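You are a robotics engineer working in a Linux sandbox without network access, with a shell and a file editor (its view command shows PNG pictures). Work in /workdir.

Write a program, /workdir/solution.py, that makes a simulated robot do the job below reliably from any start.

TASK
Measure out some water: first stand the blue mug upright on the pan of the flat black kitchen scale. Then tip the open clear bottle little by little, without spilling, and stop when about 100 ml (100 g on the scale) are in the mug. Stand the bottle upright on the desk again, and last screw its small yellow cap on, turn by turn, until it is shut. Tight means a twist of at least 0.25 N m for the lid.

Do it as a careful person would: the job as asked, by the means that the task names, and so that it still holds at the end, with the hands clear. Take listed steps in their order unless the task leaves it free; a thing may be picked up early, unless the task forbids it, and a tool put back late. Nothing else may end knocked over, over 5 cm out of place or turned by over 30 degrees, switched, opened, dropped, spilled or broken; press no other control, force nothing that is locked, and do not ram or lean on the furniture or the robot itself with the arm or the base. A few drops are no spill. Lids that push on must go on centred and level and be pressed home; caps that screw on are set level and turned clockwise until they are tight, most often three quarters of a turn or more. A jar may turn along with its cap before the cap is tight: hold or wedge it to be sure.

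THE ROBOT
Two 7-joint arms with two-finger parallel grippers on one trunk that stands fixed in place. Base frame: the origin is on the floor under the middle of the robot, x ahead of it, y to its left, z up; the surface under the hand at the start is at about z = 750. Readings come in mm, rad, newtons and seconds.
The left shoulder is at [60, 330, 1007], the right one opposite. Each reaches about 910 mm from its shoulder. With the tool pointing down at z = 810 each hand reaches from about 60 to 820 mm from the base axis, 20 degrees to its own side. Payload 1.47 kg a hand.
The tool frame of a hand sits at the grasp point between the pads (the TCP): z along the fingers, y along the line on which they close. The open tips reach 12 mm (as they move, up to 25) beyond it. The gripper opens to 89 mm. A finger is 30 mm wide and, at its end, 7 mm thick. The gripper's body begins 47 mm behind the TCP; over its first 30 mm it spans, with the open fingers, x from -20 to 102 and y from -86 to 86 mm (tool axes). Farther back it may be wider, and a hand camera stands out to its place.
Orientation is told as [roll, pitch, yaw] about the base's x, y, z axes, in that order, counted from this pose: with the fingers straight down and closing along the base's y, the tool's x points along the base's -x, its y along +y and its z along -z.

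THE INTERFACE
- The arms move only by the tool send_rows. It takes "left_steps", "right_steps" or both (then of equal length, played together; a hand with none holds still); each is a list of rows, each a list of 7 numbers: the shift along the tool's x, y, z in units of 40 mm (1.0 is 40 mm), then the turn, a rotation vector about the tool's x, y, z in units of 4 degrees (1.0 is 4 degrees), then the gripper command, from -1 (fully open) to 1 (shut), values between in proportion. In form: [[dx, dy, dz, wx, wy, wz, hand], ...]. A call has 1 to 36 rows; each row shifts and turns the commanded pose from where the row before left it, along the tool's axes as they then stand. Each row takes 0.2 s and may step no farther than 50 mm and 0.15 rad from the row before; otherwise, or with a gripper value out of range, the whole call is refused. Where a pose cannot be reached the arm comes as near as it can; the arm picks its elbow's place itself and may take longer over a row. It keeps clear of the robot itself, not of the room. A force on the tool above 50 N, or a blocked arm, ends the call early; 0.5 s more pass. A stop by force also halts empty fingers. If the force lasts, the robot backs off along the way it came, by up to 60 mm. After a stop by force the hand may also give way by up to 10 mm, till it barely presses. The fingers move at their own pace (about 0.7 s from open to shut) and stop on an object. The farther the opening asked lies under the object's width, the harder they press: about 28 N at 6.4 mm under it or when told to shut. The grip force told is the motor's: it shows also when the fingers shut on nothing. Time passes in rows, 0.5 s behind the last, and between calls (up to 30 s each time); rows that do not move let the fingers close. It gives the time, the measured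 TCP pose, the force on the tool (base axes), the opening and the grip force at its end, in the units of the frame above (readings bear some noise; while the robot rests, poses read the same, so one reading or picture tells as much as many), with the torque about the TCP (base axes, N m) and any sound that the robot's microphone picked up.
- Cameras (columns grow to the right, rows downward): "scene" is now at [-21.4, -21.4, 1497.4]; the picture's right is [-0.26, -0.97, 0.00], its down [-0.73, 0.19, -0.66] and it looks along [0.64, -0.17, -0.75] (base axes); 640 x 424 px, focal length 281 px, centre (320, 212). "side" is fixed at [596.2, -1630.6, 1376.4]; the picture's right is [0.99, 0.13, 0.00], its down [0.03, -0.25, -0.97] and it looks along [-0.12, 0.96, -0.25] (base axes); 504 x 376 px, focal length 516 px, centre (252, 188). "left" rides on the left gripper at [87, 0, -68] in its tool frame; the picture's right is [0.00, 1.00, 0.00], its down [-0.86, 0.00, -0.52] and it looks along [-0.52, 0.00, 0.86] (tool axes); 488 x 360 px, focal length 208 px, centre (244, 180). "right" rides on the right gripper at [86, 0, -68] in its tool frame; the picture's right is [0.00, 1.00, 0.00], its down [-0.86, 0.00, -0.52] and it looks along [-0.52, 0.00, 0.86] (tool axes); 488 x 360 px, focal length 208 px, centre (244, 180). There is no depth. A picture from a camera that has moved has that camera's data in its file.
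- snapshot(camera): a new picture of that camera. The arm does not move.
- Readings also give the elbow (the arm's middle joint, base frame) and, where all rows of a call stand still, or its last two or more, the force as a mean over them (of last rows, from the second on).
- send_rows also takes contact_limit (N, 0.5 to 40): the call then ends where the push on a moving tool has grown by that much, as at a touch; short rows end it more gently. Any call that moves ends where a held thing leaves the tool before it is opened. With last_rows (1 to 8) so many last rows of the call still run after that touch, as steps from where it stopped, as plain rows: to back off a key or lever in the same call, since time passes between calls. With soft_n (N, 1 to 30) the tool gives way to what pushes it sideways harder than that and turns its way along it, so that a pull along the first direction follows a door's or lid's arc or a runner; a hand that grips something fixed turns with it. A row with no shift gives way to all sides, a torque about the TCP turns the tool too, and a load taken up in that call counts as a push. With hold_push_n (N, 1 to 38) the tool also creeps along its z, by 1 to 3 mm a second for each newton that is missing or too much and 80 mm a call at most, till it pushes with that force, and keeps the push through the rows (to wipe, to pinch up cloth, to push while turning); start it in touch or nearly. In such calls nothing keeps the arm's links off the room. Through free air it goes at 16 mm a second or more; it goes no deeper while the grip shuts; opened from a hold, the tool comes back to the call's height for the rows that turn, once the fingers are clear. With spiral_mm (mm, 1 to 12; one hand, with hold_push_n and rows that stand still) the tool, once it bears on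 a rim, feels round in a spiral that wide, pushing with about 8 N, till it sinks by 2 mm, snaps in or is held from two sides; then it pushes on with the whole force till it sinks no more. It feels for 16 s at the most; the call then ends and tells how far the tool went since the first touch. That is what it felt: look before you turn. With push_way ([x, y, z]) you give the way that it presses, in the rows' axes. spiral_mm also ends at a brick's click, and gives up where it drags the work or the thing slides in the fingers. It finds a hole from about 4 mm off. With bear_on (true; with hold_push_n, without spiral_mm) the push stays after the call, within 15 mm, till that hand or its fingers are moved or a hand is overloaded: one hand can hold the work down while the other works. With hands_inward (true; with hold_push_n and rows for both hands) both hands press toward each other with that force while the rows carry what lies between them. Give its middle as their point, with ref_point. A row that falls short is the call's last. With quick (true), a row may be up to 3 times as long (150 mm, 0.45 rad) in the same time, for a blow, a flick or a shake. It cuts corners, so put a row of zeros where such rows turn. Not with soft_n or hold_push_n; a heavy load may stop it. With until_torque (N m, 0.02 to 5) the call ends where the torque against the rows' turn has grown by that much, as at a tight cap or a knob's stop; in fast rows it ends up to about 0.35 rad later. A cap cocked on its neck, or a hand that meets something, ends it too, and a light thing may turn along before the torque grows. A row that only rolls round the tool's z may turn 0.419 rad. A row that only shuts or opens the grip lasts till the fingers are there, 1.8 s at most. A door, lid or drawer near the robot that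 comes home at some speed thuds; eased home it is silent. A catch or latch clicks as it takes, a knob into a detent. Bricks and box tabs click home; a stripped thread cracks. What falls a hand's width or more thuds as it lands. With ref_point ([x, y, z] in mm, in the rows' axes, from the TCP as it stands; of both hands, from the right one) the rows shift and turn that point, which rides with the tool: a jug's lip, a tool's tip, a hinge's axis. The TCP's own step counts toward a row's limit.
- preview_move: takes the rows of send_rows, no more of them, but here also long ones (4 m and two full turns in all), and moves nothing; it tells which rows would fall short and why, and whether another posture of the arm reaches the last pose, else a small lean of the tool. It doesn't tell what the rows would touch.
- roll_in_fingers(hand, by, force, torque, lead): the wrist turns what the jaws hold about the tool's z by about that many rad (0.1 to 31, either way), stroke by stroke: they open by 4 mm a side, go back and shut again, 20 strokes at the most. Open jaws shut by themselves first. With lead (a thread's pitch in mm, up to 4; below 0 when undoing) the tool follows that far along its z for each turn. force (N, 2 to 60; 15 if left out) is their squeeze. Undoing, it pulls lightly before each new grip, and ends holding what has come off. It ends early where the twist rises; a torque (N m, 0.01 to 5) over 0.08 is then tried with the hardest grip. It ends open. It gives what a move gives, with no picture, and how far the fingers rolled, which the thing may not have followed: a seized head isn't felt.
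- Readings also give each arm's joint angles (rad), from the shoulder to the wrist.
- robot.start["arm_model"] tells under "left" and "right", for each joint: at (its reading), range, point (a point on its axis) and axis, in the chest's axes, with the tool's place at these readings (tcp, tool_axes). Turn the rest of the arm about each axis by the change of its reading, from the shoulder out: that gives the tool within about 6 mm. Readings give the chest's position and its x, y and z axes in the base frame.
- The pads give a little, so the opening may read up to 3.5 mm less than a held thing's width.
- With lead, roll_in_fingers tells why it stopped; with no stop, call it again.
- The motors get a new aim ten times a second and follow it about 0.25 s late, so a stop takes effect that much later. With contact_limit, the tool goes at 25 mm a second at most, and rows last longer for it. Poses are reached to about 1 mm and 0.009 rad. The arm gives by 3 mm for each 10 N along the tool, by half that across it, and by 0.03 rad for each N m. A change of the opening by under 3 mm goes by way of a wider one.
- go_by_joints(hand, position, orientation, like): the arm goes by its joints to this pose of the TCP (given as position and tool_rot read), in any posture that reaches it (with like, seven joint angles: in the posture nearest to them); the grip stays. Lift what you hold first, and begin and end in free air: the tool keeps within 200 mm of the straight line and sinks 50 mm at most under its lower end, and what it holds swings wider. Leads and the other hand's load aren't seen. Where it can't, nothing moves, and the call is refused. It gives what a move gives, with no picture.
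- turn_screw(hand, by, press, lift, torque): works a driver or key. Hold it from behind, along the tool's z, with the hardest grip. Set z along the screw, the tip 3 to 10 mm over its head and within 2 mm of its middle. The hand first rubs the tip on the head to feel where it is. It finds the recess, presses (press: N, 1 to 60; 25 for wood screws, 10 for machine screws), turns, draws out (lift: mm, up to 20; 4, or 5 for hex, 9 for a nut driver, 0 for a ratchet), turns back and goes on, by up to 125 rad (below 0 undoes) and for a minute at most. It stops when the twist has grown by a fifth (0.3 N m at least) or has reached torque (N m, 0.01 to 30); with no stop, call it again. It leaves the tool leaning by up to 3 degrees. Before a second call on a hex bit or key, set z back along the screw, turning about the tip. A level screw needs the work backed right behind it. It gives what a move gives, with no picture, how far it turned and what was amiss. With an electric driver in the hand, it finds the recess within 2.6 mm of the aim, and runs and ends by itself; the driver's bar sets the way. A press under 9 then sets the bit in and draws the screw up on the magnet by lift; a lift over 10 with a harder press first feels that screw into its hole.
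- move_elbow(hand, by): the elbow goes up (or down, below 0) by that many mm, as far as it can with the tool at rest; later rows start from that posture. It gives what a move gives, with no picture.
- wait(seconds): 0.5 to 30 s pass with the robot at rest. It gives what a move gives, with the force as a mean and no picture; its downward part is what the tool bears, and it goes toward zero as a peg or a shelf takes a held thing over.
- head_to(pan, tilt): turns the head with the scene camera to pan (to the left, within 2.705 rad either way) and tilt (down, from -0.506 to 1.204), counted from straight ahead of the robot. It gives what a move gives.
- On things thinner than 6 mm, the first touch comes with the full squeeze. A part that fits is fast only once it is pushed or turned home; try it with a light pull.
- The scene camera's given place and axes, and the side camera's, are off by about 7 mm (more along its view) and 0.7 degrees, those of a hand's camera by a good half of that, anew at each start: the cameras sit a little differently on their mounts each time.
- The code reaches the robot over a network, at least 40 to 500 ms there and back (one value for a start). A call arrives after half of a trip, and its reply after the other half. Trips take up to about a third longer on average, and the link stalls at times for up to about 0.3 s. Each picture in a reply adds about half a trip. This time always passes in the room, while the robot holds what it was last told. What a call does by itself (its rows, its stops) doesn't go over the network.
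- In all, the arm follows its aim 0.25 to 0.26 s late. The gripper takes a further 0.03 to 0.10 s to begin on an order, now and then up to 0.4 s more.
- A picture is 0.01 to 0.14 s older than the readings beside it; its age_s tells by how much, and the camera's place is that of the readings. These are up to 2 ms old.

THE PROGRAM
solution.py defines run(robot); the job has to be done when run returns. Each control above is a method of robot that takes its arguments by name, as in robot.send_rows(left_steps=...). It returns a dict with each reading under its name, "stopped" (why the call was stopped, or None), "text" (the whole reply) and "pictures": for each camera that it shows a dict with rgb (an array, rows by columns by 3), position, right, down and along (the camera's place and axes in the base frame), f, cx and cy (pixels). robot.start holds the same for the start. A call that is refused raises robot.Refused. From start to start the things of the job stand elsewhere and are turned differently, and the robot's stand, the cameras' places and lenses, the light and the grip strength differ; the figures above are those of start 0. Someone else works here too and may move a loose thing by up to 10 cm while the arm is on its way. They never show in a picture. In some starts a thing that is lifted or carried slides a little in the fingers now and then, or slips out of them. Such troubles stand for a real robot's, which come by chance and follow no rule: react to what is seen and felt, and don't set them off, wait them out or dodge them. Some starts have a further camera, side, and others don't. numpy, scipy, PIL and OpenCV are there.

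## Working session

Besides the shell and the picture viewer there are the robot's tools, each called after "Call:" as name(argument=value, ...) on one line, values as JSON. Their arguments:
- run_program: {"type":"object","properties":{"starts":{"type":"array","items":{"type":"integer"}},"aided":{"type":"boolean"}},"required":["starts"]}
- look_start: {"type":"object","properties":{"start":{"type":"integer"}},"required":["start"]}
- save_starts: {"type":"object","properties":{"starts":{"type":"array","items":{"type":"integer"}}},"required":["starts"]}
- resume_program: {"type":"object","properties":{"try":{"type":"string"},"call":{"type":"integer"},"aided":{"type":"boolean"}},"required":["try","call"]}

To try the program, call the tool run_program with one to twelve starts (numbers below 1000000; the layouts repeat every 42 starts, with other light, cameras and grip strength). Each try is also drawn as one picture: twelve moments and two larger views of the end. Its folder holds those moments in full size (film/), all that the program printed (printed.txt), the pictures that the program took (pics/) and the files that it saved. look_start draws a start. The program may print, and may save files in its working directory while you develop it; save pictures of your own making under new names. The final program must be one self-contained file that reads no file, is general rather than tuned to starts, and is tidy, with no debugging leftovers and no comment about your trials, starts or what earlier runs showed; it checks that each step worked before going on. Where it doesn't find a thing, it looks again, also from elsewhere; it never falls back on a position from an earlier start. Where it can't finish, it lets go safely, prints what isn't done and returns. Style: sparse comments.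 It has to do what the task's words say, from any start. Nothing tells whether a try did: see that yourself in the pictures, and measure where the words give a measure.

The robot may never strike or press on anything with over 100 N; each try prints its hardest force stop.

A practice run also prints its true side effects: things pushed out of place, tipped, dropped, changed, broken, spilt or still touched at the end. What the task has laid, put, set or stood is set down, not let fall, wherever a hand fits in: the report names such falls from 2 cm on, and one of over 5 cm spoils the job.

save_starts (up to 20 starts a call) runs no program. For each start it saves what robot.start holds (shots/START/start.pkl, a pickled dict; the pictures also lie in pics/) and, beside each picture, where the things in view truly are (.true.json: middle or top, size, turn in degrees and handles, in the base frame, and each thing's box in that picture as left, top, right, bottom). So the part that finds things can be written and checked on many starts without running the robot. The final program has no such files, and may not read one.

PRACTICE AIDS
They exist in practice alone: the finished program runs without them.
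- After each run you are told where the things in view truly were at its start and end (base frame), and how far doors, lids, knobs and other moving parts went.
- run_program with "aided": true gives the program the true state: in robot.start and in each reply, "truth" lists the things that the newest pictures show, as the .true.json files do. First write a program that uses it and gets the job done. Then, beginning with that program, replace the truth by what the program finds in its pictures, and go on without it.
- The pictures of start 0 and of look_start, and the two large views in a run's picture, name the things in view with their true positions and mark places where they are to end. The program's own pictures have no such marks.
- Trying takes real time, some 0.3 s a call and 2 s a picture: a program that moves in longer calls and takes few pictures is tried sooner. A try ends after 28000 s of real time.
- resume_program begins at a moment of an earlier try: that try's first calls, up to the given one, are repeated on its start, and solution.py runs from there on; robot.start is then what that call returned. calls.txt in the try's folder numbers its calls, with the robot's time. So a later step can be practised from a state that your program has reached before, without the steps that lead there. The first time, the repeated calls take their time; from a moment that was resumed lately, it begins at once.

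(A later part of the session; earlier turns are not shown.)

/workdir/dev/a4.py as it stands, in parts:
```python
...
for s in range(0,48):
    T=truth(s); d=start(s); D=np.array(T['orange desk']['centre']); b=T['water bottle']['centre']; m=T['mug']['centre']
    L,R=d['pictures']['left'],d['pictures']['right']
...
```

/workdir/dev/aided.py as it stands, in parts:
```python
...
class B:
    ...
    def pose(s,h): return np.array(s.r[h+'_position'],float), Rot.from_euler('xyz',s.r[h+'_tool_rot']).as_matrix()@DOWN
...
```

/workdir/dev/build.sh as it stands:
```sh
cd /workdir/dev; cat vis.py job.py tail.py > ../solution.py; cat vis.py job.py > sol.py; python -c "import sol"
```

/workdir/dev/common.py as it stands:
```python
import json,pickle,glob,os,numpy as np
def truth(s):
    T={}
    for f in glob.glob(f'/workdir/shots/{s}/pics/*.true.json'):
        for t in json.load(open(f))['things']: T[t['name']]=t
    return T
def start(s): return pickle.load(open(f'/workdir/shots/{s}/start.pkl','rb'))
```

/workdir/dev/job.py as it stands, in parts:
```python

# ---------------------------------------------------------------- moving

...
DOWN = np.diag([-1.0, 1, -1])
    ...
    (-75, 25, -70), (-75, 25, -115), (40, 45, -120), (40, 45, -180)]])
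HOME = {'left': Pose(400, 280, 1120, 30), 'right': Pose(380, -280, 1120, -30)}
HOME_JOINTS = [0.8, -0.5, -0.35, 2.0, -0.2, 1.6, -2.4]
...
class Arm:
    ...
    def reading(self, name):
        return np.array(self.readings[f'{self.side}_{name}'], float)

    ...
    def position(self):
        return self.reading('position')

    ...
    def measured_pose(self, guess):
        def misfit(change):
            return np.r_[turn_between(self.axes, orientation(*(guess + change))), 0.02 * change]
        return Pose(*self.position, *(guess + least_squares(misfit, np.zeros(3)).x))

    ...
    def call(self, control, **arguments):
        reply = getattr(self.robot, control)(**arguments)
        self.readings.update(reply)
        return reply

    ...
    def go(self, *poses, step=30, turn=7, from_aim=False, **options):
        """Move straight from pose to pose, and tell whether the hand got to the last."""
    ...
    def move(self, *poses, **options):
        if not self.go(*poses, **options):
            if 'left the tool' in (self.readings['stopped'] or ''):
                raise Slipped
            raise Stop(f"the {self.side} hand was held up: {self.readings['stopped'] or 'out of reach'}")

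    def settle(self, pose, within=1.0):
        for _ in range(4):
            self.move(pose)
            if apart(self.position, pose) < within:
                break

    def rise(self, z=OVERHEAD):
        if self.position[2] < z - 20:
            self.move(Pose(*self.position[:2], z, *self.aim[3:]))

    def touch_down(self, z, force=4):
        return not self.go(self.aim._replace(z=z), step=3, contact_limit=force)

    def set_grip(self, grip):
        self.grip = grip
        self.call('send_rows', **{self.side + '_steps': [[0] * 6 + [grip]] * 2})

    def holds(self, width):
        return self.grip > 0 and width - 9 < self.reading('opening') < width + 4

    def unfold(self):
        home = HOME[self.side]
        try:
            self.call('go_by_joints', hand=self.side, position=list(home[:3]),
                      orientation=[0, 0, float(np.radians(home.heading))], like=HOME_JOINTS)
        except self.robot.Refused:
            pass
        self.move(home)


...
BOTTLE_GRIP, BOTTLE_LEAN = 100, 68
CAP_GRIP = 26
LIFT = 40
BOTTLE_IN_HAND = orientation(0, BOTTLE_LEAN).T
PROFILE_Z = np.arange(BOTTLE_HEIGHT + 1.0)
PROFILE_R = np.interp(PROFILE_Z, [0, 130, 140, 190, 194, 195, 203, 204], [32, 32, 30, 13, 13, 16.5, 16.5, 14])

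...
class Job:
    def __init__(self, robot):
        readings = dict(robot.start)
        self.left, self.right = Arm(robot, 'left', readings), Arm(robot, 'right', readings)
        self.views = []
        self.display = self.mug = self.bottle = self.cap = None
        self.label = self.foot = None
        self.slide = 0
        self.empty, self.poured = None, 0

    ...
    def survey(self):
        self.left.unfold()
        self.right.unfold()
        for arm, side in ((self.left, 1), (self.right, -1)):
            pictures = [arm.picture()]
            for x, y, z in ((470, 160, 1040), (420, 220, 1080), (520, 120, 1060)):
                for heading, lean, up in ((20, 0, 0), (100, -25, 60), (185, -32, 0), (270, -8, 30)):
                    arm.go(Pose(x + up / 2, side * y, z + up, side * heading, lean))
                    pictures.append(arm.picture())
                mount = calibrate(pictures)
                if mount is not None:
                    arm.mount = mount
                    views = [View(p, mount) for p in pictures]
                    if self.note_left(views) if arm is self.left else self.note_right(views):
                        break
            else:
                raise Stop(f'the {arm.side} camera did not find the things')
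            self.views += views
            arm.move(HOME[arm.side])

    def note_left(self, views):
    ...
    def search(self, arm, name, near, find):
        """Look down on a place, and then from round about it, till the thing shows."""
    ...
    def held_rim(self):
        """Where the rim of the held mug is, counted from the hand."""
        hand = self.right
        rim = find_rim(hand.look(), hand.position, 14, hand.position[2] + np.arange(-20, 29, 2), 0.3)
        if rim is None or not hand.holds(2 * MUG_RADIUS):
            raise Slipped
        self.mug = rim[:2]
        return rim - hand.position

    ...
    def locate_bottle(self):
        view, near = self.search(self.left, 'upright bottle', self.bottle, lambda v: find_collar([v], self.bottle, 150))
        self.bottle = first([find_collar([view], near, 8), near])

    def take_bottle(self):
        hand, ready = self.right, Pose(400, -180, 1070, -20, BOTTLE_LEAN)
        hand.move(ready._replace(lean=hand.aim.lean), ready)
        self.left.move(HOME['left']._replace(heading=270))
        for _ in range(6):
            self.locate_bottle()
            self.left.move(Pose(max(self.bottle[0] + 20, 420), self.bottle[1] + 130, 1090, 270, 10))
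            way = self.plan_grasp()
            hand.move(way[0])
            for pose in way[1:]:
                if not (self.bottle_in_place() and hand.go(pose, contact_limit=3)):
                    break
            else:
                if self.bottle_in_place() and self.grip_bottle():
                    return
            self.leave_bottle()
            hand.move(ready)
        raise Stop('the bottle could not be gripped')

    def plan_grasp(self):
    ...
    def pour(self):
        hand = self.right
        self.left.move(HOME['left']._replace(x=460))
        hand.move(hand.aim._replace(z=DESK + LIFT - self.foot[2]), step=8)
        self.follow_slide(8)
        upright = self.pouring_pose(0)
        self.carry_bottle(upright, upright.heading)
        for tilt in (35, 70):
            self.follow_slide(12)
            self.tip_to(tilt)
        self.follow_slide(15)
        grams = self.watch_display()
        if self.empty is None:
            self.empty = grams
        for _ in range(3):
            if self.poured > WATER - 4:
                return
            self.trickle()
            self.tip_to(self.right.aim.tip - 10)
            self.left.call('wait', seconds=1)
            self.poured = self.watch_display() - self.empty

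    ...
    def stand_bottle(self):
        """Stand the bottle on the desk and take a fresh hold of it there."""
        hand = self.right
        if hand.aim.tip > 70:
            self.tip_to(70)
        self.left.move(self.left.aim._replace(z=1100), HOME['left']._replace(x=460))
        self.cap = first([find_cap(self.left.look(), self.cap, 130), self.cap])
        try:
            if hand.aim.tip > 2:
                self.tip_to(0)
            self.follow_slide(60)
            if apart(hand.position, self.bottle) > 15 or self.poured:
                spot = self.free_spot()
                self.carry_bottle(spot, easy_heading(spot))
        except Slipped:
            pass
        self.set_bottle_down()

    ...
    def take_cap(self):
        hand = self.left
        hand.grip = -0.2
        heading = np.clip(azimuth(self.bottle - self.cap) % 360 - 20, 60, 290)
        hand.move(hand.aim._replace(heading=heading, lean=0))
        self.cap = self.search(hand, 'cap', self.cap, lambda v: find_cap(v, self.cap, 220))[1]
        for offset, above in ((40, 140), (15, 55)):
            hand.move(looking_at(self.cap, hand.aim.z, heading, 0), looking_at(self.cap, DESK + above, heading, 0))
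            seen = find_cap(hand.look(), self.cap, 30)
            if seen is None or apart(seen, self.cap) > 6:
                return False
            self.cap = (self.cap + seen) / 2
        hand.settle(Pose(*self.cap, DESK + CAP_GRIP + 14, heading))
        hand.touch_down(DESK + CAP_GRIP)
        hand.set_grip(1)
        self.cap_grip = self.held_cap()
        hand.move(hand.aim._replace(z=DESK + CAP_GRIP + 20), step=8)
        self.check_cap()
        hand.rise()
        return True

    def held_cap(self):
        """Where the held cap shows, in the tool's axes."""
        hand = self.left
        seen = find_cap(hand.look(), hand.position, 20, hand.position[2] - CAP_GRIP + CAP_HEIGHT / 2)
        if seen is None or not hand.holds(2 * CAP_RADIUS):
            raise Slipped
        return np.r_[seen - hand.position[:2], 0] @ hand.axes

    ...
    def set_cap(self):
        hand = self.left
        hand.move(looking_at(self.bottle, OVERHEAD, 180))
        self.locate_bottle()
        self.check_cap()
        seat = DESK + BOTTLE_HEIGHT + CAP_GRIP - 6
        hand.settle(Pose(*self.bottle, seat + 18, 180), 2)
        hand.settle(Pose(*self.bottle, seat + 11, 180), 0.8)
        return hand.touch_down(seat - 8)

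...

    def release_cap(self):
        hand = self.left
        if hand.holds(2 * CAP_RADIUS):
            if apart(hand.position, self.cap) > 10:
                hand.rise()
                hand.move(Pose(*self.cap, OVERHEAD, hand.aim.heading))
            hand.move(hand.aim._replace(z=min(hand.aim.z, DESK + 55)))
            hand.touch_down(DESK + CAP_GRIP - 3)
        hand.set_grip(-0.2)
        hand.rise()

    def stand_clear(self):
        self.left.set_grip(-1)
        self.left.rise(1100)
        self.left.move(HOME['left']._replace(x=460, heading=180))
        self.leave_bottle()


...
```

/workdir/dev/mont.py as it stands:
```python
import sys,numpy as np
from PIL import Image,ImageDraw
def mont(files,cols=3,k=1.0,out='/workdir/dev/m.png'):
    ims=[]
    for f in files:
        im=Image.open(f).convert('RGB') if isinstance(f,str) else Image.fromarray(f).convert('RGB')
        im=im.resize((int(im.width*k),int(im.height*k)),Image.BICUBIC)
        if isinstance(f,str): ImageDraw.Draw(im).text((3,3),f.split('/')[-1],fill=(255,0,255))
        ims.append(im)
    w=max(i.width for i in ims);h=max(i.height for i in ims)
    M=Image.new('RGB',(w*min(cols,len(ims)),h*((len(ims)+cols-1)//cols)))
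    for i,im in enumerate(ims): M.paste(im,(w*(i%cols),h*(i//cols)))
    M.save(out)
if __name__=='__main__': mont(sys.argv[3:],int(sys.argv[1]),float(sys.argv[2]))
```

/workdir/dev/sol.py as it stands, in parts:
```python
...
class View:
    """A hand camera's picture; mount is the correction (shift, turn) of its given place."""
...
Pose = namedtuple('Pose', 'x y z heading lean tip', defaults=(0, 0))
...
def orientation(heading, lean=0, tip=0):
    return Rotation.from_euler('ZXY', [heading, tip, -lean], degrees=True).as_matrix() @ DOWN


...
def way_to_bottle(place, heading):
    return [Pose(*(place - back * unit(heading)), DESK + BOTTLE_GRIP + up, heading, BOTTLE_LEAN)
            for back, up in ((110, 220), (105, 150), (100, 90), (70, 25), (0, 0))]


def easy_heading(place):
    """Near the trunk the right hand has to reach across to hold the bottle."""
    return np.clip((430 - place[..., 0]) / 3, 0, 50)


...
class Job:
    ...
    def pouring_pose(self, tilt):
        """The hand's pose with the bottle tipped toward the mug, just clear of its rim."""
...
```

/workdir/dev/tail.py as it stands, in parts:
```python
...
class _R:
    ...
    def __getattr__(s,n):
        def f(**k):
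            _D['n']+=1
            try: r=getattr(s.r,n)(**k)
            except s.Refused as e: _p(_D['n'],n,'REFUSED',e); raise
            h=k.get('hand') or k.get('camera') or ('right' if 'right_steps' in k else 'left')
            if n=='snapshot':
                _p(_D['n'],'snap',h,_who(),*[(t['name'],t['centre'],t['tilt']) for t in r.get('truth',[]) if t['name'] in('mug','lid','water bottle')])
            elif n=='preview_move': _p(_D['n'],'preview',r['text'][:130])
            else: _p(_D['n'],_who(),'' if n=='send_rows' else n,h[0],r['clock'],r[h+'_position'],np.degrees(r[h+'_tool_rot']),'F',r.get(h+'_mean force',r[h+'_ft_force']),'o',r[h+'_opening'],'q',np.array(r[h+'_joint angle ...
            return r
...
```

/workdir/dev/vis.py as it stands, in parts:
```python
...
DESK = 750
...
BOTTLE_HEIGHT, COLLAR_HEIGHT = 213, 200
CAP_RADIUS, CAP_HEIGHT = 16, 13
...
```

```bash
cd /workdir/runs; for s in 1 2 33; do echo $s; grep -E "^ r|^grip r" 012_start$s/printed.txt | sed 's/  */ /g; s/F \[[^]]*\] //' | awk '/1[01][0-9][0-9]\.[0-9]\]/ && /\[(399|400|401|398)\.[0-9], -(99|100|101|98)/ {p=1} p' | cut -c1-95 | sed -n '1,4p;6,9p;19,24p'; done; grep -E "^ r" 012_start1/printed.txt | sed -n '15,24p;34,40p' | sed 's/  */ /g; s/F \[[^]]*\] //' | cut -c1-95; cd ../dev; python -c "
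from common import *
s=start(32); print(s['arm_model']['right'])"; grep -E "trickle|read_disp" ../runs/014_start3/log.txt | grep -v snap | awk '/read_disp/{printf "%s ",$3} /tip_to/{printf "(%s) ",$4}'
```

```text
1
2
33
 r 84.5 [476.9, 38.0, 1070.5] o 88.8 0.1 q [ 0.45 -0.1 0.51 2.21 -1.46 0.83 -1.18]
 r 86.4 [489.6, 38.1, 939.3] o 88.8 0.0 q [ 0.46 0.19 0.52 2.26 -1.81 0.97 -0.78]
 r 88.1 [518.1, 38.0, 870.0] o 88.8 0.1 q [ 0.48 0.41 0.47 2.19 -1.98 1.03 -0.67]
 r 92.0 [584.0, 38.7, 850.2] o 88.8 0.1 q [ 0.44 0.56 0.4 2.01 -2.08 0.98 -0.69]
 r 96.0 [590.3, 37.5, 890.5] o 59.6 26.6 q [ 0.42 0.48 0.41 2.01 -2.02 0.92 -0.76]
 r 104.2 [577.9, 10.5, 889.8] o 59.6 27.2 q [ 0.49 0.51 0.43 1.96 -1.74 1.17 -0.79]
 r 109.4 [571.2, -20.5, 896.5] o 59.6 27.3 q [ 0.36 0.36 0.42 2.26 -2.28 1.08 0.48]
 r 115.4 [572.4, -9.3, 882.5] o 59.6 27.5 q [ 0.37 0.44 0.43 2.25 -2.35 1.17 0.69]
 r 117.2 [574.4, -6.4, 874.4] o 59.6 27.7 q [ 0.37 0.49 0.43 2.25 -2.41 1.25 0.84]
 r 118.8 [575.1, -3.5, 877.3] o 59.6 27.7 q [ 0.37 0.51 0.43 2.25 -2.43 1.29 0.94]
 r 142.3 [573.5, -9.9, 882.6] o 59.6 26.9 q [ 0.38 0.44 0.42 2.25 -2.36 1.17 0.7 ]
 r 151.8 [444.6, 19.8, 890.8] o 59.6 27.2 q [ 0.57 0.2 0.49 2.39 -1.83 1.05 -0.63]
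 r 154.7 [443.0, 18.0, 850.4] o 59.6 26.8 q [ 0.59 0.32 0.48 2.39 -1.92 1.12 -0.53] stopped in 
{'at': [0.72117, -0.19426, -0.06737, 1.63363, -0.01309, 1.7017, -2.48797], 'range': [[-3.05433, 3.05433], [-2.02458, 2.05949], [-3.05433, 3.05433], [-0.05236, 3.15905], [-3.05433, 3.05433], [-1.65806, 3.10669], [-3.05433, 3.05433]], 'point': [[60.0, -330.0, 0.0], [60.0, -330.0, 0.0], [17.5, -367.3, 287.5], [58.5, -336.1, 297.6], [320.7, -136.6, 419.1], [320.7, -136.6, 419.1], [381.0, -90.4, 322.1]], 'axis': [[0.0, 0.0, 1.0], [-0.6603, 0.751, 0.0], [-0.1449, -0.1275, 0.9812], [-0.6092, 0.7929, 0.013], [0.7872, 0.6027, 0.1305], [-0.6079, 0.794, 0.0], [0.0, 0.0, -1.0]], 'slides': [False, False, False, False, False, False, False], 'tcp': [381.0, -90.4, 172.3], 'tool_axes': [[-1.0, 0.0001, 0.0], [0.0001, 1.0, 0.0], [0.0, 0.0, -1.0]]}
0 None 300 300 300 (192.1) 300 (193.9) 300 (195.7) 300 (197.5) 300 (199.4) 300 (201.2) 300 (203.0) 300 (204.8) 300 (206.7) 300 (208.5) 300 (210.3) 303 (212.1) 315 (214.0) 323 (215.8) 332 (217.7) 340 (219.5) 347 (221.4) 354 (223.2) 362 (225.1) 368 (226.9) 376 (228.7) 379 (230.5) 376 (232.4) 378 (234.3) 385 (236.1) 388 (238.0) 392 (239.8) 397 398 398 
```

```bash
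cd /workdir/dev; cat > kin.py <<'E'
import numpy as np
from common import *
from sol import *
np.set_printoptions(suppress=True,precision=2,linewidth=200)
class K:
    def __init__(s,st,h):
        m=st['arm_model'][h]; s.at=np.array(m['at']); s.P=np.array(m['point']); s.A=np.array(m['axis']); s.t=np.array(m['tcp']); s.R=np.array(m['tool_axes']).T; s.rng=np.array(m['range'])
    def fk(s,q):
        R=np.eye(3); t=np.array([0,0,1007.]); P=[];A=[]
        for i in range(7):
            P.append(R@s.P[i]+t); A.append(R@s.A[i])
            r=cv2.Rodrigues(s.A[i]*(q[i]-s.at[i]))[0]; t=t+R@(s.P[i]-r@s.P[i]); R=R@r
        return R@s.t+t,R@s.R,np.array(P),np.array(A)
    def ik(s,q,pose,like=None,n=4):
        q=np.array(q,float); Rg=orientation(*pose[3:])
        for k in range(n):
            p,R,P,A=s.fk(q); J=np.r_[np.cross(A,p-P).T/300,A.T]; e=np.r_[(pose[:3]-p)/300,cv2.Rodrigues(Rg@R.T)[0].ravel()]
            Ji=J.T@np.linalg.inv(J@J.T+1e-4*np.eye(6)); d=Ji@e
            if like is not None: d=d+0.3*(np.eye(7)-Ji@J)@(like-q)
            q+=d*min(1,0.4/abs(d).max())
        return q
    def path(s,q,poses):
        Q=[]
        for a,b in zip(poses,poses[1:]):
            d=np.subtract(b,a)
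            for w in np.linspace(a,b,int(max(np.linalg.norm(d[:3])/20,abs(d[3:]).sum()/5))+2)[1:]: q=s.ik(q,w,n=3); Q.append(q)
        return np.array(Q)
if __name__=='__main__':
    k=K(start(1),'right')
    P=[Pose(477,38,1070,0,68),Pose(490,38,940,0,68),Pose(518,38,870,0,68),Pose(584,38,850,0,68),Pose(578,10,890,-17,68),Pose(571,-20,896,-17,68,55)]
    q=[0.45,-0.1,0.51,2.21,-1.46,0.83,-1.18]
    for a,b in zip(P,P[1:]): q=k.path(q,[a,b])[-1]; print(q)
    for like in ([0.45,-0.1,0.5,2.2,-1.5,0.8,-1.2],[-0.2,0.5,1.2,2.2,-1.8,1.0,-1.2],[-0.5,0.8,1.5,2.2,-2.0,1.0,-1.2]):
        like=np.array(like); ready=Pose(480,-40,1130,0,68); q0=k.ik(like,ready,like,60); print('like',like,'->',q0,k.fk(q0)[2][3]); A=[];E=[]
        for s in range(42):
            T=truth(s); sc=np.array(T['orange desk']['centre'][:2])+[-237,-450]; b=np.array(T['water bottle']['centre'][:2])
            j=Job.__new__(Job); j.display=(sc-[86,0],0); j.mug=j.pan; j.foot=np.array([0,0,-100.])
            w=way_to_bottle(b,easy_heading(b)); sp=sc+[-55,138]; w2=way_to_bottle(sp,easy_heading(sp))
            P=[ready]+w+[w[-1]._replace(z=890)]+[j.pouring_pose(t) for t in (0,20,35,50,70,95)]
            Q=k.path(q0,P); E.append(np.r_[Q[-1],k.fk(Q[-1])[2][3]-np.r_[sc,0]])
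            Q2=k.path(Q[-1],[j.pouring_pose(t) for t in (95,70,35,0)]+[w2[-1]._replace(z=890)]+w2[::-1]); A.append(np.r_[Q,Q2])
        A=np.concatenate(A); print('  min',A.min(0),'max',A.max(0)); print('  pour',np.min(E,0),np.max(E,0))
E
python kin.py
```

```text
[ 0.46  0.19  0.52  2.26 -1.8   0.96 -0.8 ]
[ 0.47  0.41  0.47  2.19 -1.98  1.04 -0.66]
[ 0.43  0.56  0.41  2.01 -2.09  0.98 -0.69]
[ 0.48  0.52  0.44  1.96 -1.74  1.18 -0.79]
[ 0.33  0.37  0.45  2.26 -2.27  1.08  0.47]
like [ 0.45 -0.1   0.5   2.2  -1.5   0.8  -1.2 ] -> [ 0.46 -0.38  0.31  2.34 -1.34  0.64 -1.4 ] [  -3.16 -343.26 1297.6 ]
  min [ 0.09 -0.91  0.31  1.72 -2.55  0.33 -1.48] max [ 0.92  0.75  1.08  2.88 -1.03  1.63  1.32]
  pour [   0.1     0.36    0.45    2.17   -2.55    1.38    1.16 -303.28 -209.94 1224.98] [   0.48    0.59    0.88    2.55   -2.38    1.63    1.32 -211.03 -122.02 1265.79]
like [-0.2  0.5  1.2  2.2 -1.8  1.  -1.2] -> [-0.94  0.83  2.2   2.34 -1.84  1.52 -1.42] [ 209.94 -463.17 1227.  ]
  min [-1.53 -1.24  0.49  1.74 -2.95 -0.1  -1.52] max [ 0.75  1.08  2.64  2.9  -0.98  1.79  1.81]
  pour [  -1.32   -0.96    0.91    2.13   -2.95    0.7     0.7  -486.67 -285.2  1125.01] [   0.07    1.08    2.09    2.57   -2.12    1.75    1.81 -137.2    47.45 1235.11]
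like [-0.5  0.8  1.5  2.2 -2.   1.  -1.2] -> [-0.93  0.84  2.2   2.35 -1.85  1.53 -1.42] [ 212.6  -463.52 1224.95]
  min [-1.66 -1.78  0.49  1.15 -2.96 -0.95 -1.51] max [ 0.76  1.1   2.63  2.9  -0.99  1.8   1.81]
  pour [  -1.32   -0.96    0.93    2.13   -2.96    0.7     0.68 -486.95 -287.57 1121.46] [   0.06    1.1     2.04    2.57   -2.15    1.76    1.81 -133.77   47.67 1232.19]
```

```bash
cd /workdir/dev; cat > ed.py <<'E'
class Ed:
    def __init__(s,f): s.f=f; s.t=open(f).read()
    def rep(s,a,b):
        assert s.t.count(a)==1,(s.t.count(a),a); s.t=s.t.replace(a,b); s.save()
    def cut(s,a,b,new):
        assert s.t.count(a)==1,(s.t.count(a),a); i=s.t.index(a); j=s.t.index(b,i+1) if b else len(s.t); s.t=s.t[:i]+new+s.t[j:]; s.save()
    def save(s): open(s.f,'w').write(s.t)
E
python - <<'E'
from ed import Ed
e=Ed('job.py')
e.cut('    def unfold','# ------','''    def take_posture(self, pose, joints):
        turn = Rotation.from_matrix(orientation(*pose[3:]) @ DOWN).as_euler('xyz')
        try:
            self.call('go_by_joints', hand=self.side, position=list(pose[:3]), orientation=turn.tolist(), like=joints)
            self.aim = self.measured_pose(pose[3:])
        except self.robot.Refused:
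            self.move(pose)

    def go_home(self):
        home = HOME[self.side]
        self.rise(1100)
        self.go(home._replace(heading=self.aim.heading))
        self.take_posture(home, HOME_JOINTS)


''')
e.rep('''        self.left.unfold()
        self.right.unfold()
''','''        for arm in (self.left, self.right):
            arm.take_posture(HOME[arm.side], HOME_JOINTS)
''')
e.rep("            arm.move(HOME[arm.side])\n","            arm.go_home()\n")
e.rep("HOME = {'left': Pose(400, 280, 1120, 30)","HOME = {'left': Pose(440, 280, 1120, 30)")
e.rep('''        hand, ready = self.right, Pose(400, -180, 1070, -20, BOTTLE_LEAN)
        hand.move(ready._replace(lean=hand.aim.lean), ready)
        self.left.move(HOME['left']._replace(heading=270))
        for _ in range(6):
            self.locate_bottle()
''','''        hand = self.right
        self.left.move(HOME['left']._replace(heading=270))
        for _ in range(6):
            hand.go_home()
            self.locate_bottle()
''')
e.rep("            way = self.plan_grasp()\n","            hand.take_posture(SIDEWAYS, SIDEWAYS_JOINTS)\n            way = self.plan_grasp()\n")
e.rep("            hand.move(ready)\n","")
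e.rep("LIFT = 40\n","LIFT = 40\nSIDEWAYS = Pose(470, -70, 1130, 0, BOTTLE_LEAN)\nSIDEWAYS_JOINTS = [0.45, -0.4, 0.3, 2.35, -1.35, 0.65, -1.4]\n")
e.rep("self.left.move(HOME['left']._replace(x=460))\n        hand.move(hand.aim","self.left.go_home()\n        hand.move(hand.aim")
e.rep("self.left.move(self.left.aim._replace(z=1100), HOME['left']._replace(x=460))","self.left.go_home()")
e.cut("        for offset, above in ((40, 140)","            seen = find_cap","""        for above in (140, 55):
            hand.move(Pose(*self.cap, hand.aim.z, heading), Pose(*self.cap, DESK + above, heading))
""")
e.cut("        seat = DESK + BOTTLE_HEIGHT","    def release_cap",'''        seat = self.cap_height + BOTTLE_HEIGHT - 6.5
        hand.settle(Pose(*self.bottle, seat + 18, 180), 2)
        hand.settle(Pose(*self.bottle, seat + 11, 180), 0.8)
        if not hand.touch_down(seat - 8):
            return False
        if hand.position[2] > seat + 3:
            hand.call('send_rows', left_steps=[[0] * 6 + [1]] * 3, hold_push_n=6, spiral_mm=4)
            hand.aim = hand.measured_pose(hand.aim[3:])
        return hand.position[2] < seat + 4 and hand.holds(2 * CAP_RADIUS)

    def roll(self, by, **options):
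        hand = self.left
        wrist = hand.reading('joint angles')[6]
        reply = hand.call('roll_in_fingers', hand='left', by=by, lead=3.0 if by > 0 else -3.0, **options)
        hand.aim = hand.measured_pose((hand.aim.heading - np.degrees(hand.reading('joint angles')[6] - wrist), 0, 0))
        hand.grip = -0.2 if hand.reading('opening') > 38 else 1
        return reply['fingers rolled'], 'torque asked for' in (reply['stopped'] or '')

    def tighten(self):
        """Turn the cap till it is tight, and try it with a light pull."""
        hand = self.left
        rolled, tight = self.roll(12.0, torque=0.4)
        hand.set_grip(1)
        seated = hand.aim
        if hand.go(seated._replace(z=seated.z + 8), step=1.5, contact_limit=3):
            return False
        hand.move(seated)
        return tight

''')
e.rep("        self.cap_grip = self.held_cap()\n","        self.cap_grip, self.cap_height = self.held_cap(), hand.position[2]\n")
e.rep("        self.label = self.foot = None\n","        self.label = self.foot = self.cap_grip = self.cap_height = None\n")
e.rep('''        self.left.rise(1100)
        self.left.move(HOME['left']._replace(x=460, heading=180))
''','''        self.left.go_home()
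''')
E
sh build.sh; python - <<'E'
from kin import *
k=K(start(1),'right'); like=np.array(SIDEWAYS_JOINTS); q0=k.ik(like,SIDEWAYS,like,60); print(q0); A=[]
for s in range(42):
    T=truth(s); sc=np.array(T['orange desk']['centre'][:2])+[-237,-450]; b=np.array(T['water bottle']['centre'][:2])
    j=Job.__new__(Job); j.display=(sc-[86,0],0); j.mug=j.pan; j.foot=np.array([0,0,-100.])
    w=way_to_bottle(b,easy_heading(b))
    A.append(k.path(q0,[SIDEWAYS]+w+[w[-1]._replace(z=890)]+[j.pouring_pose(t) for t in (0,20,35,50,70,95)]))
A=np.concatenate(A); print(A.min(0),A.max(0))
E
```

```text
[ 0.46 -0.48  0.25  2.43 -1.33  0.59 -1.44]
[ 0.07 -0.86  0.26  1.72 -2.56  0.33 -1.45] [ 0.83  0.75  1.01  2.86 -1.08  1.64  1.31]
```

Call:
run_program(starts=[32,2,8,33,4,5])

```text
start 32: the program ran to its end; ended at 302 s after 232 calls; force stops 0; side effects: none; picture: runs/015_start32/film.png
truly, at the start (base frame, mm): mug middle [391.0, -206.0, 797.0], turned -41.0 degrees; kitchen scale pan top [448.0, -20.0, 768.0], turned -90.0 degrees; water bottle middle [312.0, 175.0, 856.0], turned 113.0 degrees; orange desk middle [667.0, 430.0, 375.0], turned -90.0 degrees; lid middle [400.0, 250.0, 756.0], turned -90.0 degrees; kitchen scale tare button middle [344.0, -75.0, 769.0], slid to -0.0 (shut 0.0, open 2.0); clock lever middle [608.0, 180.0, 800.0], turned to 3.5 degrees (shut -4.0, open 4.0); spare white queen middle [572.0, 405.0, 765.0], turned -90.0 degrees; kitchen scale middle [430.0, -20.0, 759.0], turned -90.0 degrees; spare black queen middle [597.0, 397.0, 765.0], turned -90.0 degrees; chess clock middle [595.0, 180.0, 773.0], turned -90.0 degrees; wooden piece tray middle [582.0, 435.0, 757.0], turned -86.0 degrees
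truly, at the end (base frame, mm): mug middle [463.0, -21.0, 815.0], turned 0.0 degrees; kitchen scale pan top [448.0, -20.0, 768.0], turned -90.0 degrees; water bottle middle [372.0, 116.0, 856.0], turned 93.0 degrees; orange desk middle [667.0, 430.0, 375.0], turned -90.0 degrees; lid middle [372.0, 116.0, 960.0], turned -57.0 degrees; kitchen scale tare button middle [344.0, -75.0, 769.0], slid to -0.0 (shut 0.0, open 2.0); kitchen scale middle [430.0, -20.0, 759.0], turned -90.0 degrees; clock lever middle [608.0, 180.0, 800.0], turned to 3.5 degrees (shut -4.0, open 4.0); clock start and pause key middle [565.0, 198.0, 767.0], slid to -0.0 (shut 0.0, open 2.0); clock plus one minute key middle [565.0, 174.0, 767.0], slid to -0.0 (shut 0.0, open 2.0); chess clock middle [595.0, 180.0, 773.0], turned -90.0 degrees; clock reset key middle [565.0, 150.0, 767.0], slid to -0.0 (shut 0.0, open 2.0); spare white queen middle [572.0, 405.0, 765.0], turned -90.0 degrees; spare black queen middle [597.0, 397.0, 765.0], turned -90.0 degrees; wooden piece tray middle [582.0, 435.0, 757.0], turned -86.0 degrees; white jack plug middle [665.0, 236.0, 754.0], turned 9.0 degrees
truly, parts that move: kitchen scale tare button slides from 0 (shut) to 2 (open) mm: -0 at the start, -0 to -0 on the way, -0 at the end; clock lever turns from -4 (shut) to 4 (open) degrees: 3.5 at the start, 3.5 to 3.5 on the way, 3.5 at the end; clock reset key slides from 0 (shut) to 2 (open) mm: -0 at the start, -0 to -0 on the way, -0 at the end; clock plus one minute key slides from 0 (shut) to 2 (open) mm: -0 at the start, -0 to -0 on the way, -0 at the end; clock start and pause key slides from 0 (shut) to 2 (open) mm: -0 at the start, -0 to -0 on the way, -0 at the end; tester clear key slides from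 0 (shut) to 2 (open) mm: -0 at the start, -0 to -0 on the way, -0 at the end; tester ping key slides from 0 (shut) to 2 (open) mm: -0 at the start, -0 to -0 on the way, -0 at the end; top desk pedestal drawer slides from 0 (shut) to 455 (open) mm: 0 at the start, 0 to 0 on the way, 0 at the end
Done: 99 g of water are in the mug and the bottle is shut.

start 2: the program ran to its end; ended at 349 s after 212 calls; force stops 0; side effects: none; picture: runs/015_start2/film.png
truly, at the start (base frame, mm): mug middle [402.0, -312.0, 797.0], turned -70.0 degrees; kitchen scale pan top [498.0, -70.0, 768.0], turned -90.0 degrees; water bottle middle [413.0, 89.0, 856.0], turned 102.0 degrees; orange desk middle [717.0, 380.0, 375.0], turned -90.0 degrees; kitchen scale tare button middle [394.0, -125.0, 769.0], slid to -0.0 (shut 0.0, open 2.0); kitchen scale middle [480.0, -70.0, 759.0], turned -90.0 degrees; lid middle [450.0, 200.0, 756.0], turned -90.0 degrees
truly, at the end (base frame, mm): mug middle [512.0, -71.0, 815.0], turned 0.0 degrees; kitchen scale pan top [498.0, -70.0, 768.0], turned -90.0 degrees; water bottle middle [408.0, 69.0, 856.0], turned 108.0 degrees; orange desk middle [717.0, 380.0, 375.0], turned -90.0 degrees; lid middle [408.0, 69.0, 960.0], turned -50.0 degrees; kitchen scale tare button middle [394.0, -125.0, 769.0], slid to -0.0 (shut 0.0, open 2.0); kitchen scale middle [480.0, -70.0, 759.0], turned -90.0 degrees; spare white queen middle [622.0, 355.0, 765.0], turned -90.0 degrees; clock lever middle [658.0, 130.0, 800.0], turned to 3.5 degrees (shut -4.0, open 4.0); clock start and pause key middle [615.0, 148.0, 767.0], slid to -0.0 (shut 0.0, open 2.0); spare black queen middle [647.0, 347.0, 765.0], turned -90.0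 degrees; clock plus one minute key middle [615.0, 124.0, 767.0], slid to -0.0 (shut 0.0, open 2.0); wooden piece tray middle [632.0, 385.0, 757.0], turned -86.0 degrees; chess clock middle [645.0, 130.0, 773.0], turned -90.0 degrees; clock reset key middle [615.0, 100.0, 767.0], slid to -0.0 (shut 0.0, open 2.0)
truly, parts that move: kitchen scale tare button slides from 0 (shut) to 2 (open) mm: -0 at the start, -0 to -0 on the way, -0 at the end; clock lever turns from -4 (shut) to 4 (open) degrees: 3.5 at the start, 3.5 to 3.5 on the way, 3.5 at the end; clock start and pause key slides from 0 (shut) to 2 (open) mm: -0 at the start, -0 to -0 on the way, -0 at the end; clock plus one minute key slides from 0 (shut) to 2 (open) mm: -0 at the start, -0 to -0 on the way, -0 at the end; clock reset key slides from 0 (shut) to 2 (open) mm: -0 at the start, -0 to -0 on the way, -0 at the end; tester ping key slides from 0 (shut) to 2 (open) mm: -0 at the start, -0 to -0 on the way, -0 at the end; tester clear key slides from 0 (shut) to 2 (open) mm: -0 at the start, -0 to -0 on the way, -0 at the end
Done: 100 g of water are in the mug and the bottle is shut.

start 8: the program ran to its end; ended at 359 s after 210 calls; force stops 0; side effects: none; picture: runs/015_start8/film.png
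truly, at the start (base frame, mm): mug middle [464.0, -397.0, 797.0], turned -25.0 degrees; kitchen scale pan top [548.0, -120.0, 768.0], turned -90.0 degrees; water bottle middle [509.0, 16.0, 856.0], turned 85.0 degrees; orange desk middle [767.0, 330.0, 375.0], turned -90.0 degrees; lid middle [500.0, 150.0, 756.0], turned -90.0 degrees; kitchen scale tare button middle [444.0, -175.0, 769.0], slid to -0.0 (shut 0.0, open 2.0)
truly, at the end (base frame, mm): mug middle [568.0, -121.0, 815.0], turned 0.0 degrees; kitchen scale pan top [548.0, -120.0, 768.0], turned -90.0 degrees; water bottle middle [425.0, 37.0, 856.0], turned 75.0 degrees; orange desk middle [767.0, 330.0, 375.0], turned -90.0 degrees; lid middle [425.0, 37.0, 960.0], turned -42.0 degrees; kitchen scale tare button middle [444.0, -175.0, 769.0], slid to -0.0 (shut 0.0, open 2.0); kitchen scale middle [530.0, -120.0, 759.0], turned -90.0 degrees; spare white queen middle [672.0, 305.0, 765.0], turned -90.0 degrees; wooden piece tray middle [682.0, 335.0, 757.0], turned -86.0 degrees; spare black queen middle [697.0, 297.0, 765.0], turned -90.0 degrees
truly, parts that move: kitchen scale tare button slides from 0 (shut) to 2 (open) mm: -0 at the start, -0 to -0 on the way, -0 at the end; clock lever turns from -4 (shut) to 4 (open) degrees: 3.5 at the start, 3.5 to 3.5 on the way, 3.5 at the end; clock plus one minute key slides from 0 (shut) to 2 (open) mm: -0 at the start, -0 to -0 on the way, -0 at the end; clock reset key slides from 0 (shut) to 2 (open) mm: -0 at the start, -0 to -0 on the way, -0 at the end; clock start and pause key slides from 0 (shut) to 2 (open) mm: -0 at the start, -0 to -0 on the way, -0 at the end; top desk pedestal drawer slides from 0 (shut) to 455 (open) mm: 0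 at the start, 0 to 0 on the way, 0 at the end; tester ping key slides from 0 (shut) to 2 (open) mm: -0 at the start, -0 to -0 on the way, -0 at the end; tester clear key slides from 0 (shut) to 2 (open) mm: -0 at the start, -0 to -0 on the way, -0 at the end
Done: 100 g of water are in the mug and the bottle is shut.

start 33: the program ran to its end; ended at 311 s after 222 calls; force stops 0; side effects: none; picture: runs/015_start33/film.png
truly, at the start (base frame, mm): mug middle [413.0, -219.0, 797.0], turned 30.0 degrees; kitchen scale pan top [498.0, -20.0, 768.0], turned -90.0 degrees; water bottle middle [371.0, 229.0, 856.0], turned 120.0 degrees; orange desk middle [716.0, 430.0, 375.0], turned -90.0 degrees; kitchen scale tare button middle [394.0, -75.0, 769.0], slid to -0.0 (shut 0.0, open 2.0); kitchen scale middle [480.0, -20.0, 759.0], turned -90.0 degrees; lid middle [450.0, 250.0, 756.0], turned -90.0 degrees
truly, at the end (base frame, mm): mug middle [515.0, -21.0, 815.0], turned 0.0 degrees; kitchen scale pan top [498.0, -20.0, 768.0], turned -90.0 degrees; water bottle middle [408.0, 118.0, 856.0], turned 112.0 degrees; orange desk middle [716.0, 430.0, 375.0], turned -90.0 degrees; lid middle [408.0, 118.0, 960.0], turned -47.0 degrees; kitchen scale tare button middle [394.0, -75.0, 769.0], slid to -0.0 (shut 0.0, open 2.0); kitchen scale middle [480.0, -20.0, 759.0], turned -90.0 degrees; clock lever middle [658.0, 180.0, 800.0], turned to 3.5 degrees (shut -4.0, open 4.0); clock start and pause key middle [615.0, 198.0, 767.0], slid to -0.0 (shut 0.0, open 2.0); clock plus one minute key middle [615.0, 174.0, 767.0], slid to -0.0 (shut 0.0, open 2.0); clock reset key middle [615.0, 150.0, 767.0], slid to -0.0 (shut 0.0,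 open 2.0); chess clock middle [645.0, 180.0, 773.0], turned -90.0 degrees; spare white queen middle [622.0, 405.0, 765.0], turned -90.0 degrees; spare black queen middle [647.0, 397.0, 765.0], turned -90.0 degrees; wooden piece tray middle [632.0, 435.0, 757.0], turned -86.0 degrees
truly, parts that move: kitchen scale tare button slides from 0 (shut) to 2 (open) mm: -0 at the start, -0 to -0 on the way, -0 at the end; clock lever turns from -4 (shut) to 4 (open) degrees: 3.5 at the start, 3.5 to 3.5 on the way, 3.5 at the end; clock reset key slides from 0 (shut) to 2 (open) mm: -0 at the start, -0 to -0 on the way, -0 at the end; clock start and pause key slides from 0 (shut) to 2 (open) mm: -0 at the start, -0 to -0 on the way, -0 at the end; tester clear key slides from 0 (shut) to 2 (open) mm: -0 at the start, -0 to -0 on the way, -0 at the end; tester ping key slides from 0 (shut) to 2 (open) mm: -0 at the start, -0 to -0 on the way, -0 at the end; clock plus one minute key slides from 0 (shut) to 2 (open) mm: -0 at the start, -0 to -0 on the way, -0 at the end
Done: 100 g of water are in the mug and the bottle is shut.

start 4: the program ran to its end; ended at 400 s after 271 calls; force stops 0; side effects: none; picture: runs/015_start4/film.png
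truly, at the start (base frame, mm): mug middle [388.0, -212.0, 797.0], turned -2.0 degrees; kitchen scale pan top [498.0, -70.0, 768.0], turned -90.0 degrees; water bottle middle [500.0, 123.0, 856.0], turned 54.0 degrees; orange desk middle [717.0, 380.0, 375.0], turned -90.0 degrees; kitchen scale tare button middle [394.0, -125.0, 769.0], slid to -0.0 (shut 0.0, open 2.0); kitchen scale middle [480.0, -70.0, 759.0], turned -90.0 degrees
truly, at the end (base frame, mm): mug middle [514.0, -71.0, 815.0], turned 0.0 degrees; kitchen scale pan top [498.0, -70.0, 768.0], turned -90.0 degrees; water bottle middle [412.0, 63.0, 856.0], turned 58.0 degrees; orange desk middle [717.0, 380.0, 375.0], turned -90.0 degrees; lid middle [412.0, 63.0, 960.0], turned -52.0 degrees; kitchen scale tare button middle [394.0, -125.0, 769.0], slid to -0.0 (shut 0.0, open 2.0); kitchen scale middle [480.0, -70.0, 759.0], turned -90.0 degrees; spare white queen middle [622.0, 355.0, 765.0], turned -90.0 degrees; clock lever middle [658.0, 130.0, 800.0], turned to 3.5 degrees (shut -4.0, open 4.0); clock start and pause key middle [615.0, 148.0, 767.0], slid to -0.0 (shut 0.0, open 2.0); spare black queen middle [647.0, 347.0, 765.0], turned -90.0 degrees; clock plus one minute key middle [615.0, 124.0, 767.0], slid to -0.0 (shut 0.0, open 2.0); wooden piece tray middle [632.0, 385.0, 757.0], turned -86.0 degrees; chess clock middle [645.0, 130.0, 773.0], turned -90.0 degrees; clock reset key middle [615.0, 100.0, 767.0], slid to -0.0 (shut 0.0, open 2.0)
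truly, parts that move: kitchen scale tare button slides from 0 (shut) to 2 (open) mm: -0 at the start, -0 to -0 on the way, -0 at the end; clock lever turns from -4 (shut) to 4 (open) degrees: 3.5 at the start, 3.5 to 3.5 on the way, 3.5 at the end; tester ping key slides from 0 (shut) to 2 (open) mm: -0 at the start, -0 to -0 on the way, -0 at the end; tester clear key slides from 0 (shut) to 2 (open) mm: -0 at the start, -0 to -0 on the way, -0 at the end; clock start and pause key slides from 0 (shut) to 2 (open) mm: -0 at the start, -0 to -0 on the way, -0 at the end; clock plus one minute key slides from 0 (shut) to 2 (open) mm: -0 at the start, -0 to -0 on the way, -0 at the end; clock reset key slides from 0 (shut) to 2 (open) mm: -0 at the start, -0 to -0 on the way, -0 at the end; top desk pedestal drawer slides from 0 (shut) to 455 (open) mm: 0 at the start, 0 to 0 on the way, 0 at the end
Done: 105 g of water are in the mug and the bottle is shut.

start 5: the program ran to its end; ended at 361 s after 313 calls; force stops 0; side effects: none; picture: runs/015_start5/film.png
truly, at the start (base frame, mm): mug middle [373.0, -231.0, 797.0], turned 41.0 degrees; kitchen scale pan top [448.0, -20.0, 768.0], turned -90.0 degrees; water bottle middle [345.0, 156.0, 856.0], turned 51.0 degrees; orange desk middle [667.0, 430.0, 375.0], turned -90.0 degrees; kitchen scale tare button middle [344.0, -75.0, 769.0], slid to -0.0 (shut 0.0, open 2.0); kitchen scale middle [430.0, -20.0, 759.0], turned -90.0 degrees; lid middle [400.0, 250.0, 756.0], turned -90.0 degrees; pen middle [620.0, -200.0, 755.0], turned -10.0 degrees
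truly, at the end (base frame, mm): mug middle [464.0, -22.0, 815.0], turned 0.0 degrees; kitchen scale pan top [448.0, -20.0, 768.0], turned -90.0 degrees; water bottle middle [378.0, 117.0, 856.0], turned 36.0 degrees; orange desk middle [667.0, 430.0, 375.0], turned -90.0 degrees; lid middle [378.0, 117.0, 960.0], turned -123.0 degrees; kitchen scale tare button middle [344.0, -75.0, 769.0], slid to -0.0 (shut 0.0, open 2.0); kitchen scale middle [430.0, -20.0, 759.0], turned -90.0 degrees; clock lever middle [608.0, 180.0, 800.0], turned to 3.5 degrees (shut -4.0, open 4.0); clock start and pause key middle [565.0, 198.0, 767.0], slid to -0.0 (shut 0.0, open 2.0); clock plus one minute key middle [565.0, 174.0, 767.0], slid to -0.0 (shut 0.0, open 2.0); chess clock middle [595.0, 180.0, 773.0], turned -90.0 degrees; spare white queen middle [572.0, 405.0, 765.0], turned -90.0 degrees; spare black queen middle [597.0, 397.0, 765.0], turned -90.0 degrees; wooden piece tray middle [582.0, 435.0, 757.0], turned -86.0 degrees; white jack plug middle [665.0, 236.0, 754.0], turned 9.0 degrees; white serial lead middle [687.0, 322.0, 755.0]
truly, parts that move: kitchen scale tare button slides from 0 (shut) to 2 (open) mm: -0 at the start, -0 to -0 on the way, -0 at the end; clock lever turns from -4 (shut) to 4 (open) degrees: 3.5 at the start, 3.5 to 3.5 on the way, 3.5 at the end; tester clear key slides from 0 (shut) to 2 (open) mm: -0 at the start, -0 to -0 on the way, -0 at the end; tester ping key slides from 0 (shut) to 2 (open) mm: -0 at the start, -0 to -0 on the way, -0 at the end; clock reset key slides from 0 (shut) to 2 (open) mm: -0 at the start, -0 to -0 on the way, -0 at the end; clock plus one minute key slides from 0 (shut) to 2 (open) mm: -0 at the start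, -0 to -0 on the way, -0 at the end; clock start and pause key slides from 0 (shut) to 2 (open) mm: -0 at the start, -0 to -0 on the way, -0 at the end
Done: 102 g of water are in the mug and the bottle is shut.
```

```bash
cd /workdir/dev; cat > dig.py <<'E'
import sys,re,glob,collections
for d in sorted(sum([glob.glob(f'/workdir/runs/{a}') for a in sys.argv[1:]],[])):
    L=open(d+'/log.txt').read().split('\n'); print('==',d.split('/')[-1]); who='';S=collections.defaultdict(list); g=[];lab=[];rim=[];ev=[];z=0;cap=[]
    for l in L:
        l=re.sub(r'\[ +','[',re.sub(' +',' ',l))
        if l.startswith(' ='):
            w=l.split(); n=w[1]
            if n=='calibrate': S['cal'].append(float(w[-1].strip('()').split(',')[0])); continue
            if w[2]=='None':
                if not who.startswith(('survey','check_scale')): ev.append(f'{call}:{n[5:]}=None({w[-1]})')
            elif not who.startswith('survey'): S[n[5:]+('H' if who.startswith('held') else 'P' if who.startswith('trick') else '')].append(float(w[-1]))
            if n=='read_display' and who.startswith(('trickle','watch')): g.append(w[2])
            if n=='find_label': lab.append(w[2])
            if n=='find_rim' and who.startswith('held') and w[2]!='None': rim.append(round(float(re.search(r'\[(.*?)\]',l)[1].split()[2])-z))
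            continue
        w=l.split()
        if not w: continue
        call=w[0]
        if w[1]=='snap': who=w[3]; continue
        if w[1]=='preview':
            if 'short' in l: ev.append('pv')
            continue
        if 'REFUSED' in l: ev.append(l[:110]); continue
        z=float(re.search(r'\[(.*?)\]',l)[1].split(',')[2]); tail=l.split(']',4)[-1].strip(); f=w[1].split('<')[0]
        if 'as much as was asked' in tail: ev.append(f'{call}:{f}@{z}')
        elif 'rolled' in tail: ev.append(f'{call}:roll{tail.split()[2]}{"T" if "asked" in tail else tail[30:]}@{z}')
        elif tail: ev.append(f'{call}:{f}@{z} <{tail[:100]}>')
    g=[x for i,x in enumerate(g) if i==0 or x!=g[i-1]]
    print(' g',*g); print(' rim',*rim,'| label',*lab,'| min',*[f'{k}={min(v):g}' for k,v in S.items()]); print(' ',*ev)
E
python dig.py '015*'
```

```text
== 015_start2
 g 300 306 318 328 335 341 348 355 359 366 371 378 386 391 392 388 389 390 395 398 400
 rim 20 20 20 20 20 20 14 | label 61 61 61 61 61 61 61 61 63 | min cal=243 rim=0.68 handle=0.83 display=0.97 rimH=0.55 collar=0.07 label=0.23 displayP=0.96 held_collarP=0.27 rimP=0.63 cap=0.29 capH=0.27
  51:release_mug@849.0 171:set_bottle_down@851.7 198:set_cap@988.7 199:set_cap@982.4 <the left tool went since the first touch: [-1.5, 1.9, -6.4] stopped in row 3 (left hand): it sank an> 200:roll4.276T@979.4 202:tighten@979.5
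== 015_start32
 g 300 301 312 322 328 334 338 341 344 348 351 356 362 367 372 377 380 382 384 386 387 384 385 387 391 395 397 399
 rim 22 22 22 22 22 22 | label 63 63 63 63 63 64 63 63 63 63 63 63 63 63 63 63 63 63 63 64 63 63 63 63 | min cal=146 rim=0.58 handle=0.88 display=0.97 rimH=0.52 collar=0.04 label=0.2 displayP=0.97 held_collarP=0.2 rimP=0.55 cap=0.29 capH=0.25
  49:release_mug@842.0 109:held_collar=None(0.20) 112:held_collar=None(0.19) 115:held_collar=None(0.19) 118:held_collar=None(0.19) 129:held_collar=None(0.19) 132:held_collar=None(0.20) 135:held_collar=None(0.20) 138:held_collar=None(0.18) 141:held_collar=None(0.20) 146:held_collar=None(0.20) 149:held_collar=None(0.18) 152:held_collar=None(0.18) 155:held_collar=None(0.18) 158:held_collar=None(0.18) 167:held_collar=None(0.20) 170:held_collar=None(0.19) 175:held_collar=None(0.19) 192:set_bottle_down@850.9 218:set_cap@989.9 219:set_cap@983.5 <the left tool went since the first touch: [-0.9, 0.0, -0.1]> 220:roll4.433T@980.4 222:tighten@980.5
== 015_start33
 g 300 309 316 322 329 335 340 344 349 354 360 365 371 376 382 385 388 389 390 391 392 393 389 392 394 398 400
 rim 22 22 22 22 22 22 22 | label 62 62 62 62 61 62 62 61 61 | min cal=219 rim=0.59 handle=0.91 display=0.97 rimH=0.46 collar=0.05 label=0.22 displayP=0.96 held_collarP=0.2 rimP=0.62 cap=0.28 capH=0.22
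  51:release_mug@841.6 163:held_collar=None(0.20) 166:held_collar=None(0.20) 183:set_bottle_down@850.3 208:set_cap@990.4 209:set_cap@984.0 <the left tool went since the first touch: [-1.1, -2.0, -6.3] stopped in row 3 (left hand): it sank a> 210:roll4.259T@981.3 212:tighten@981.4
== 015_start4
 g 300 302 313 322 331 338 344 350 357 363 369 375 382 386 388 389 391 393 396 398 395 396 397 402 405
 rim 24 24 22 24 24 22 | label 64 64 64 64 64 64 63 | min cal=238 rim=0.8 handle=0.91 display=0.96 rimH=0.59 collar=0.07 label=0.27 displayP=0.95 held_collarP=0.27 rimP=0.65 cap=0.28 capH=0.23
  49:release_mug@840.9 233:set_bottle_down@849.9 258:set_cap@981.5 259:roll4.259T@978.3 261:tighten@978.3
== 015_start5
 g 300 305 314 323 330 336 339 340 343 351 357 364 369 373 378 381 384 385 386 390 394 396 399 396 397 398 399 402
 rim 22 24 24 24 22 22 22 | label 64 63 63 63 63 64 63 63 | min cal=248 rim=0.66 handle=0.91 display=0.97 rimH=0.45 collar=0.05 label=0.22 displayP=0.96 held_collarP=0.2 rimP=0.66 cap=0.27 capH=0.22
  51:release_mug@841.8 129:held_collar=None(0.20) 248:set_bottle_down@850.3 275:release_cap@774.9 300:set_cap@981.9 301:roll4.451T@978.8 303:tighten@979.1
== 015_start8
 g 300 301 314 323 330 336 344 351 357 364 368 375 382 384 386 387 384 389 392 393 394 395 398 400
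 rim 22 22 20 20 20 20 22 22 | label 64 63 63 63 63 63 58 | min cal=264 rim=0.78 handle=0.9 rimH=0.55 collar=0.07 label=0.27 display=0.97 displayP=0.96 held_collarP=0.3 rimP=0.7 cap=0.28 capH=0.21
  53:release_mug@842.7 pv pv 171:set_bottle_down@850.1 196:set_cap@988.8 197:set_cap@982.6 <the left tool went since the first touch: [-1.1, 2.2, -6.3] stopped in row 3 (left hand): it sank an> 198:roll4.276T@979.8 200:tighten@980.2
```

```bash
cd /workdir/dev; cat > rl.py <<'E'
import json,re,glob,numpy as np
from PIL import Image
from sol import *
def mounts(d):
    m=[np.array(re.search(r'\[(.*?)\]',l)[1].split(),float) for l in open(d+'/log.txt') if '= calibrate [' in l]
    return {'left':m[0],'right':m[-1]}
def view(d,n):
    f=glob.glob(f'{d}/pics/{int(n):03d}_*.png')[0]; p=json.load(open(f[:-3]+'json')); p['rgb']=np.array(Image.open(f).convert('RGB'))
    return View(p,mounts(d)[f.split('_')[-1][:-4]])
def snaps(d,pat):
    L=open(d+'/log.txt').read().split('\n')
    return [(int(l.split()[0]),L[i+1]) for i,l in enumerate(L) if ' snap ' in l and re.search(pat,l)]
def vec(l): return np.array(re.search(r'\[(.*?)\]',l)[1].replace(',',' ').split(),float)
E
python - <<'E'
from rl import *
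from mont import mont
ims=[]
for d in sorted(glob.glob('../runs/015*')):
    print(sorted(glob.glob(d+'/pics/*.png'))[-1],snaps(d,'snap')[-1][0]); break
E
```

```text
../runs/015_start2/pics/224_left.png 194
```

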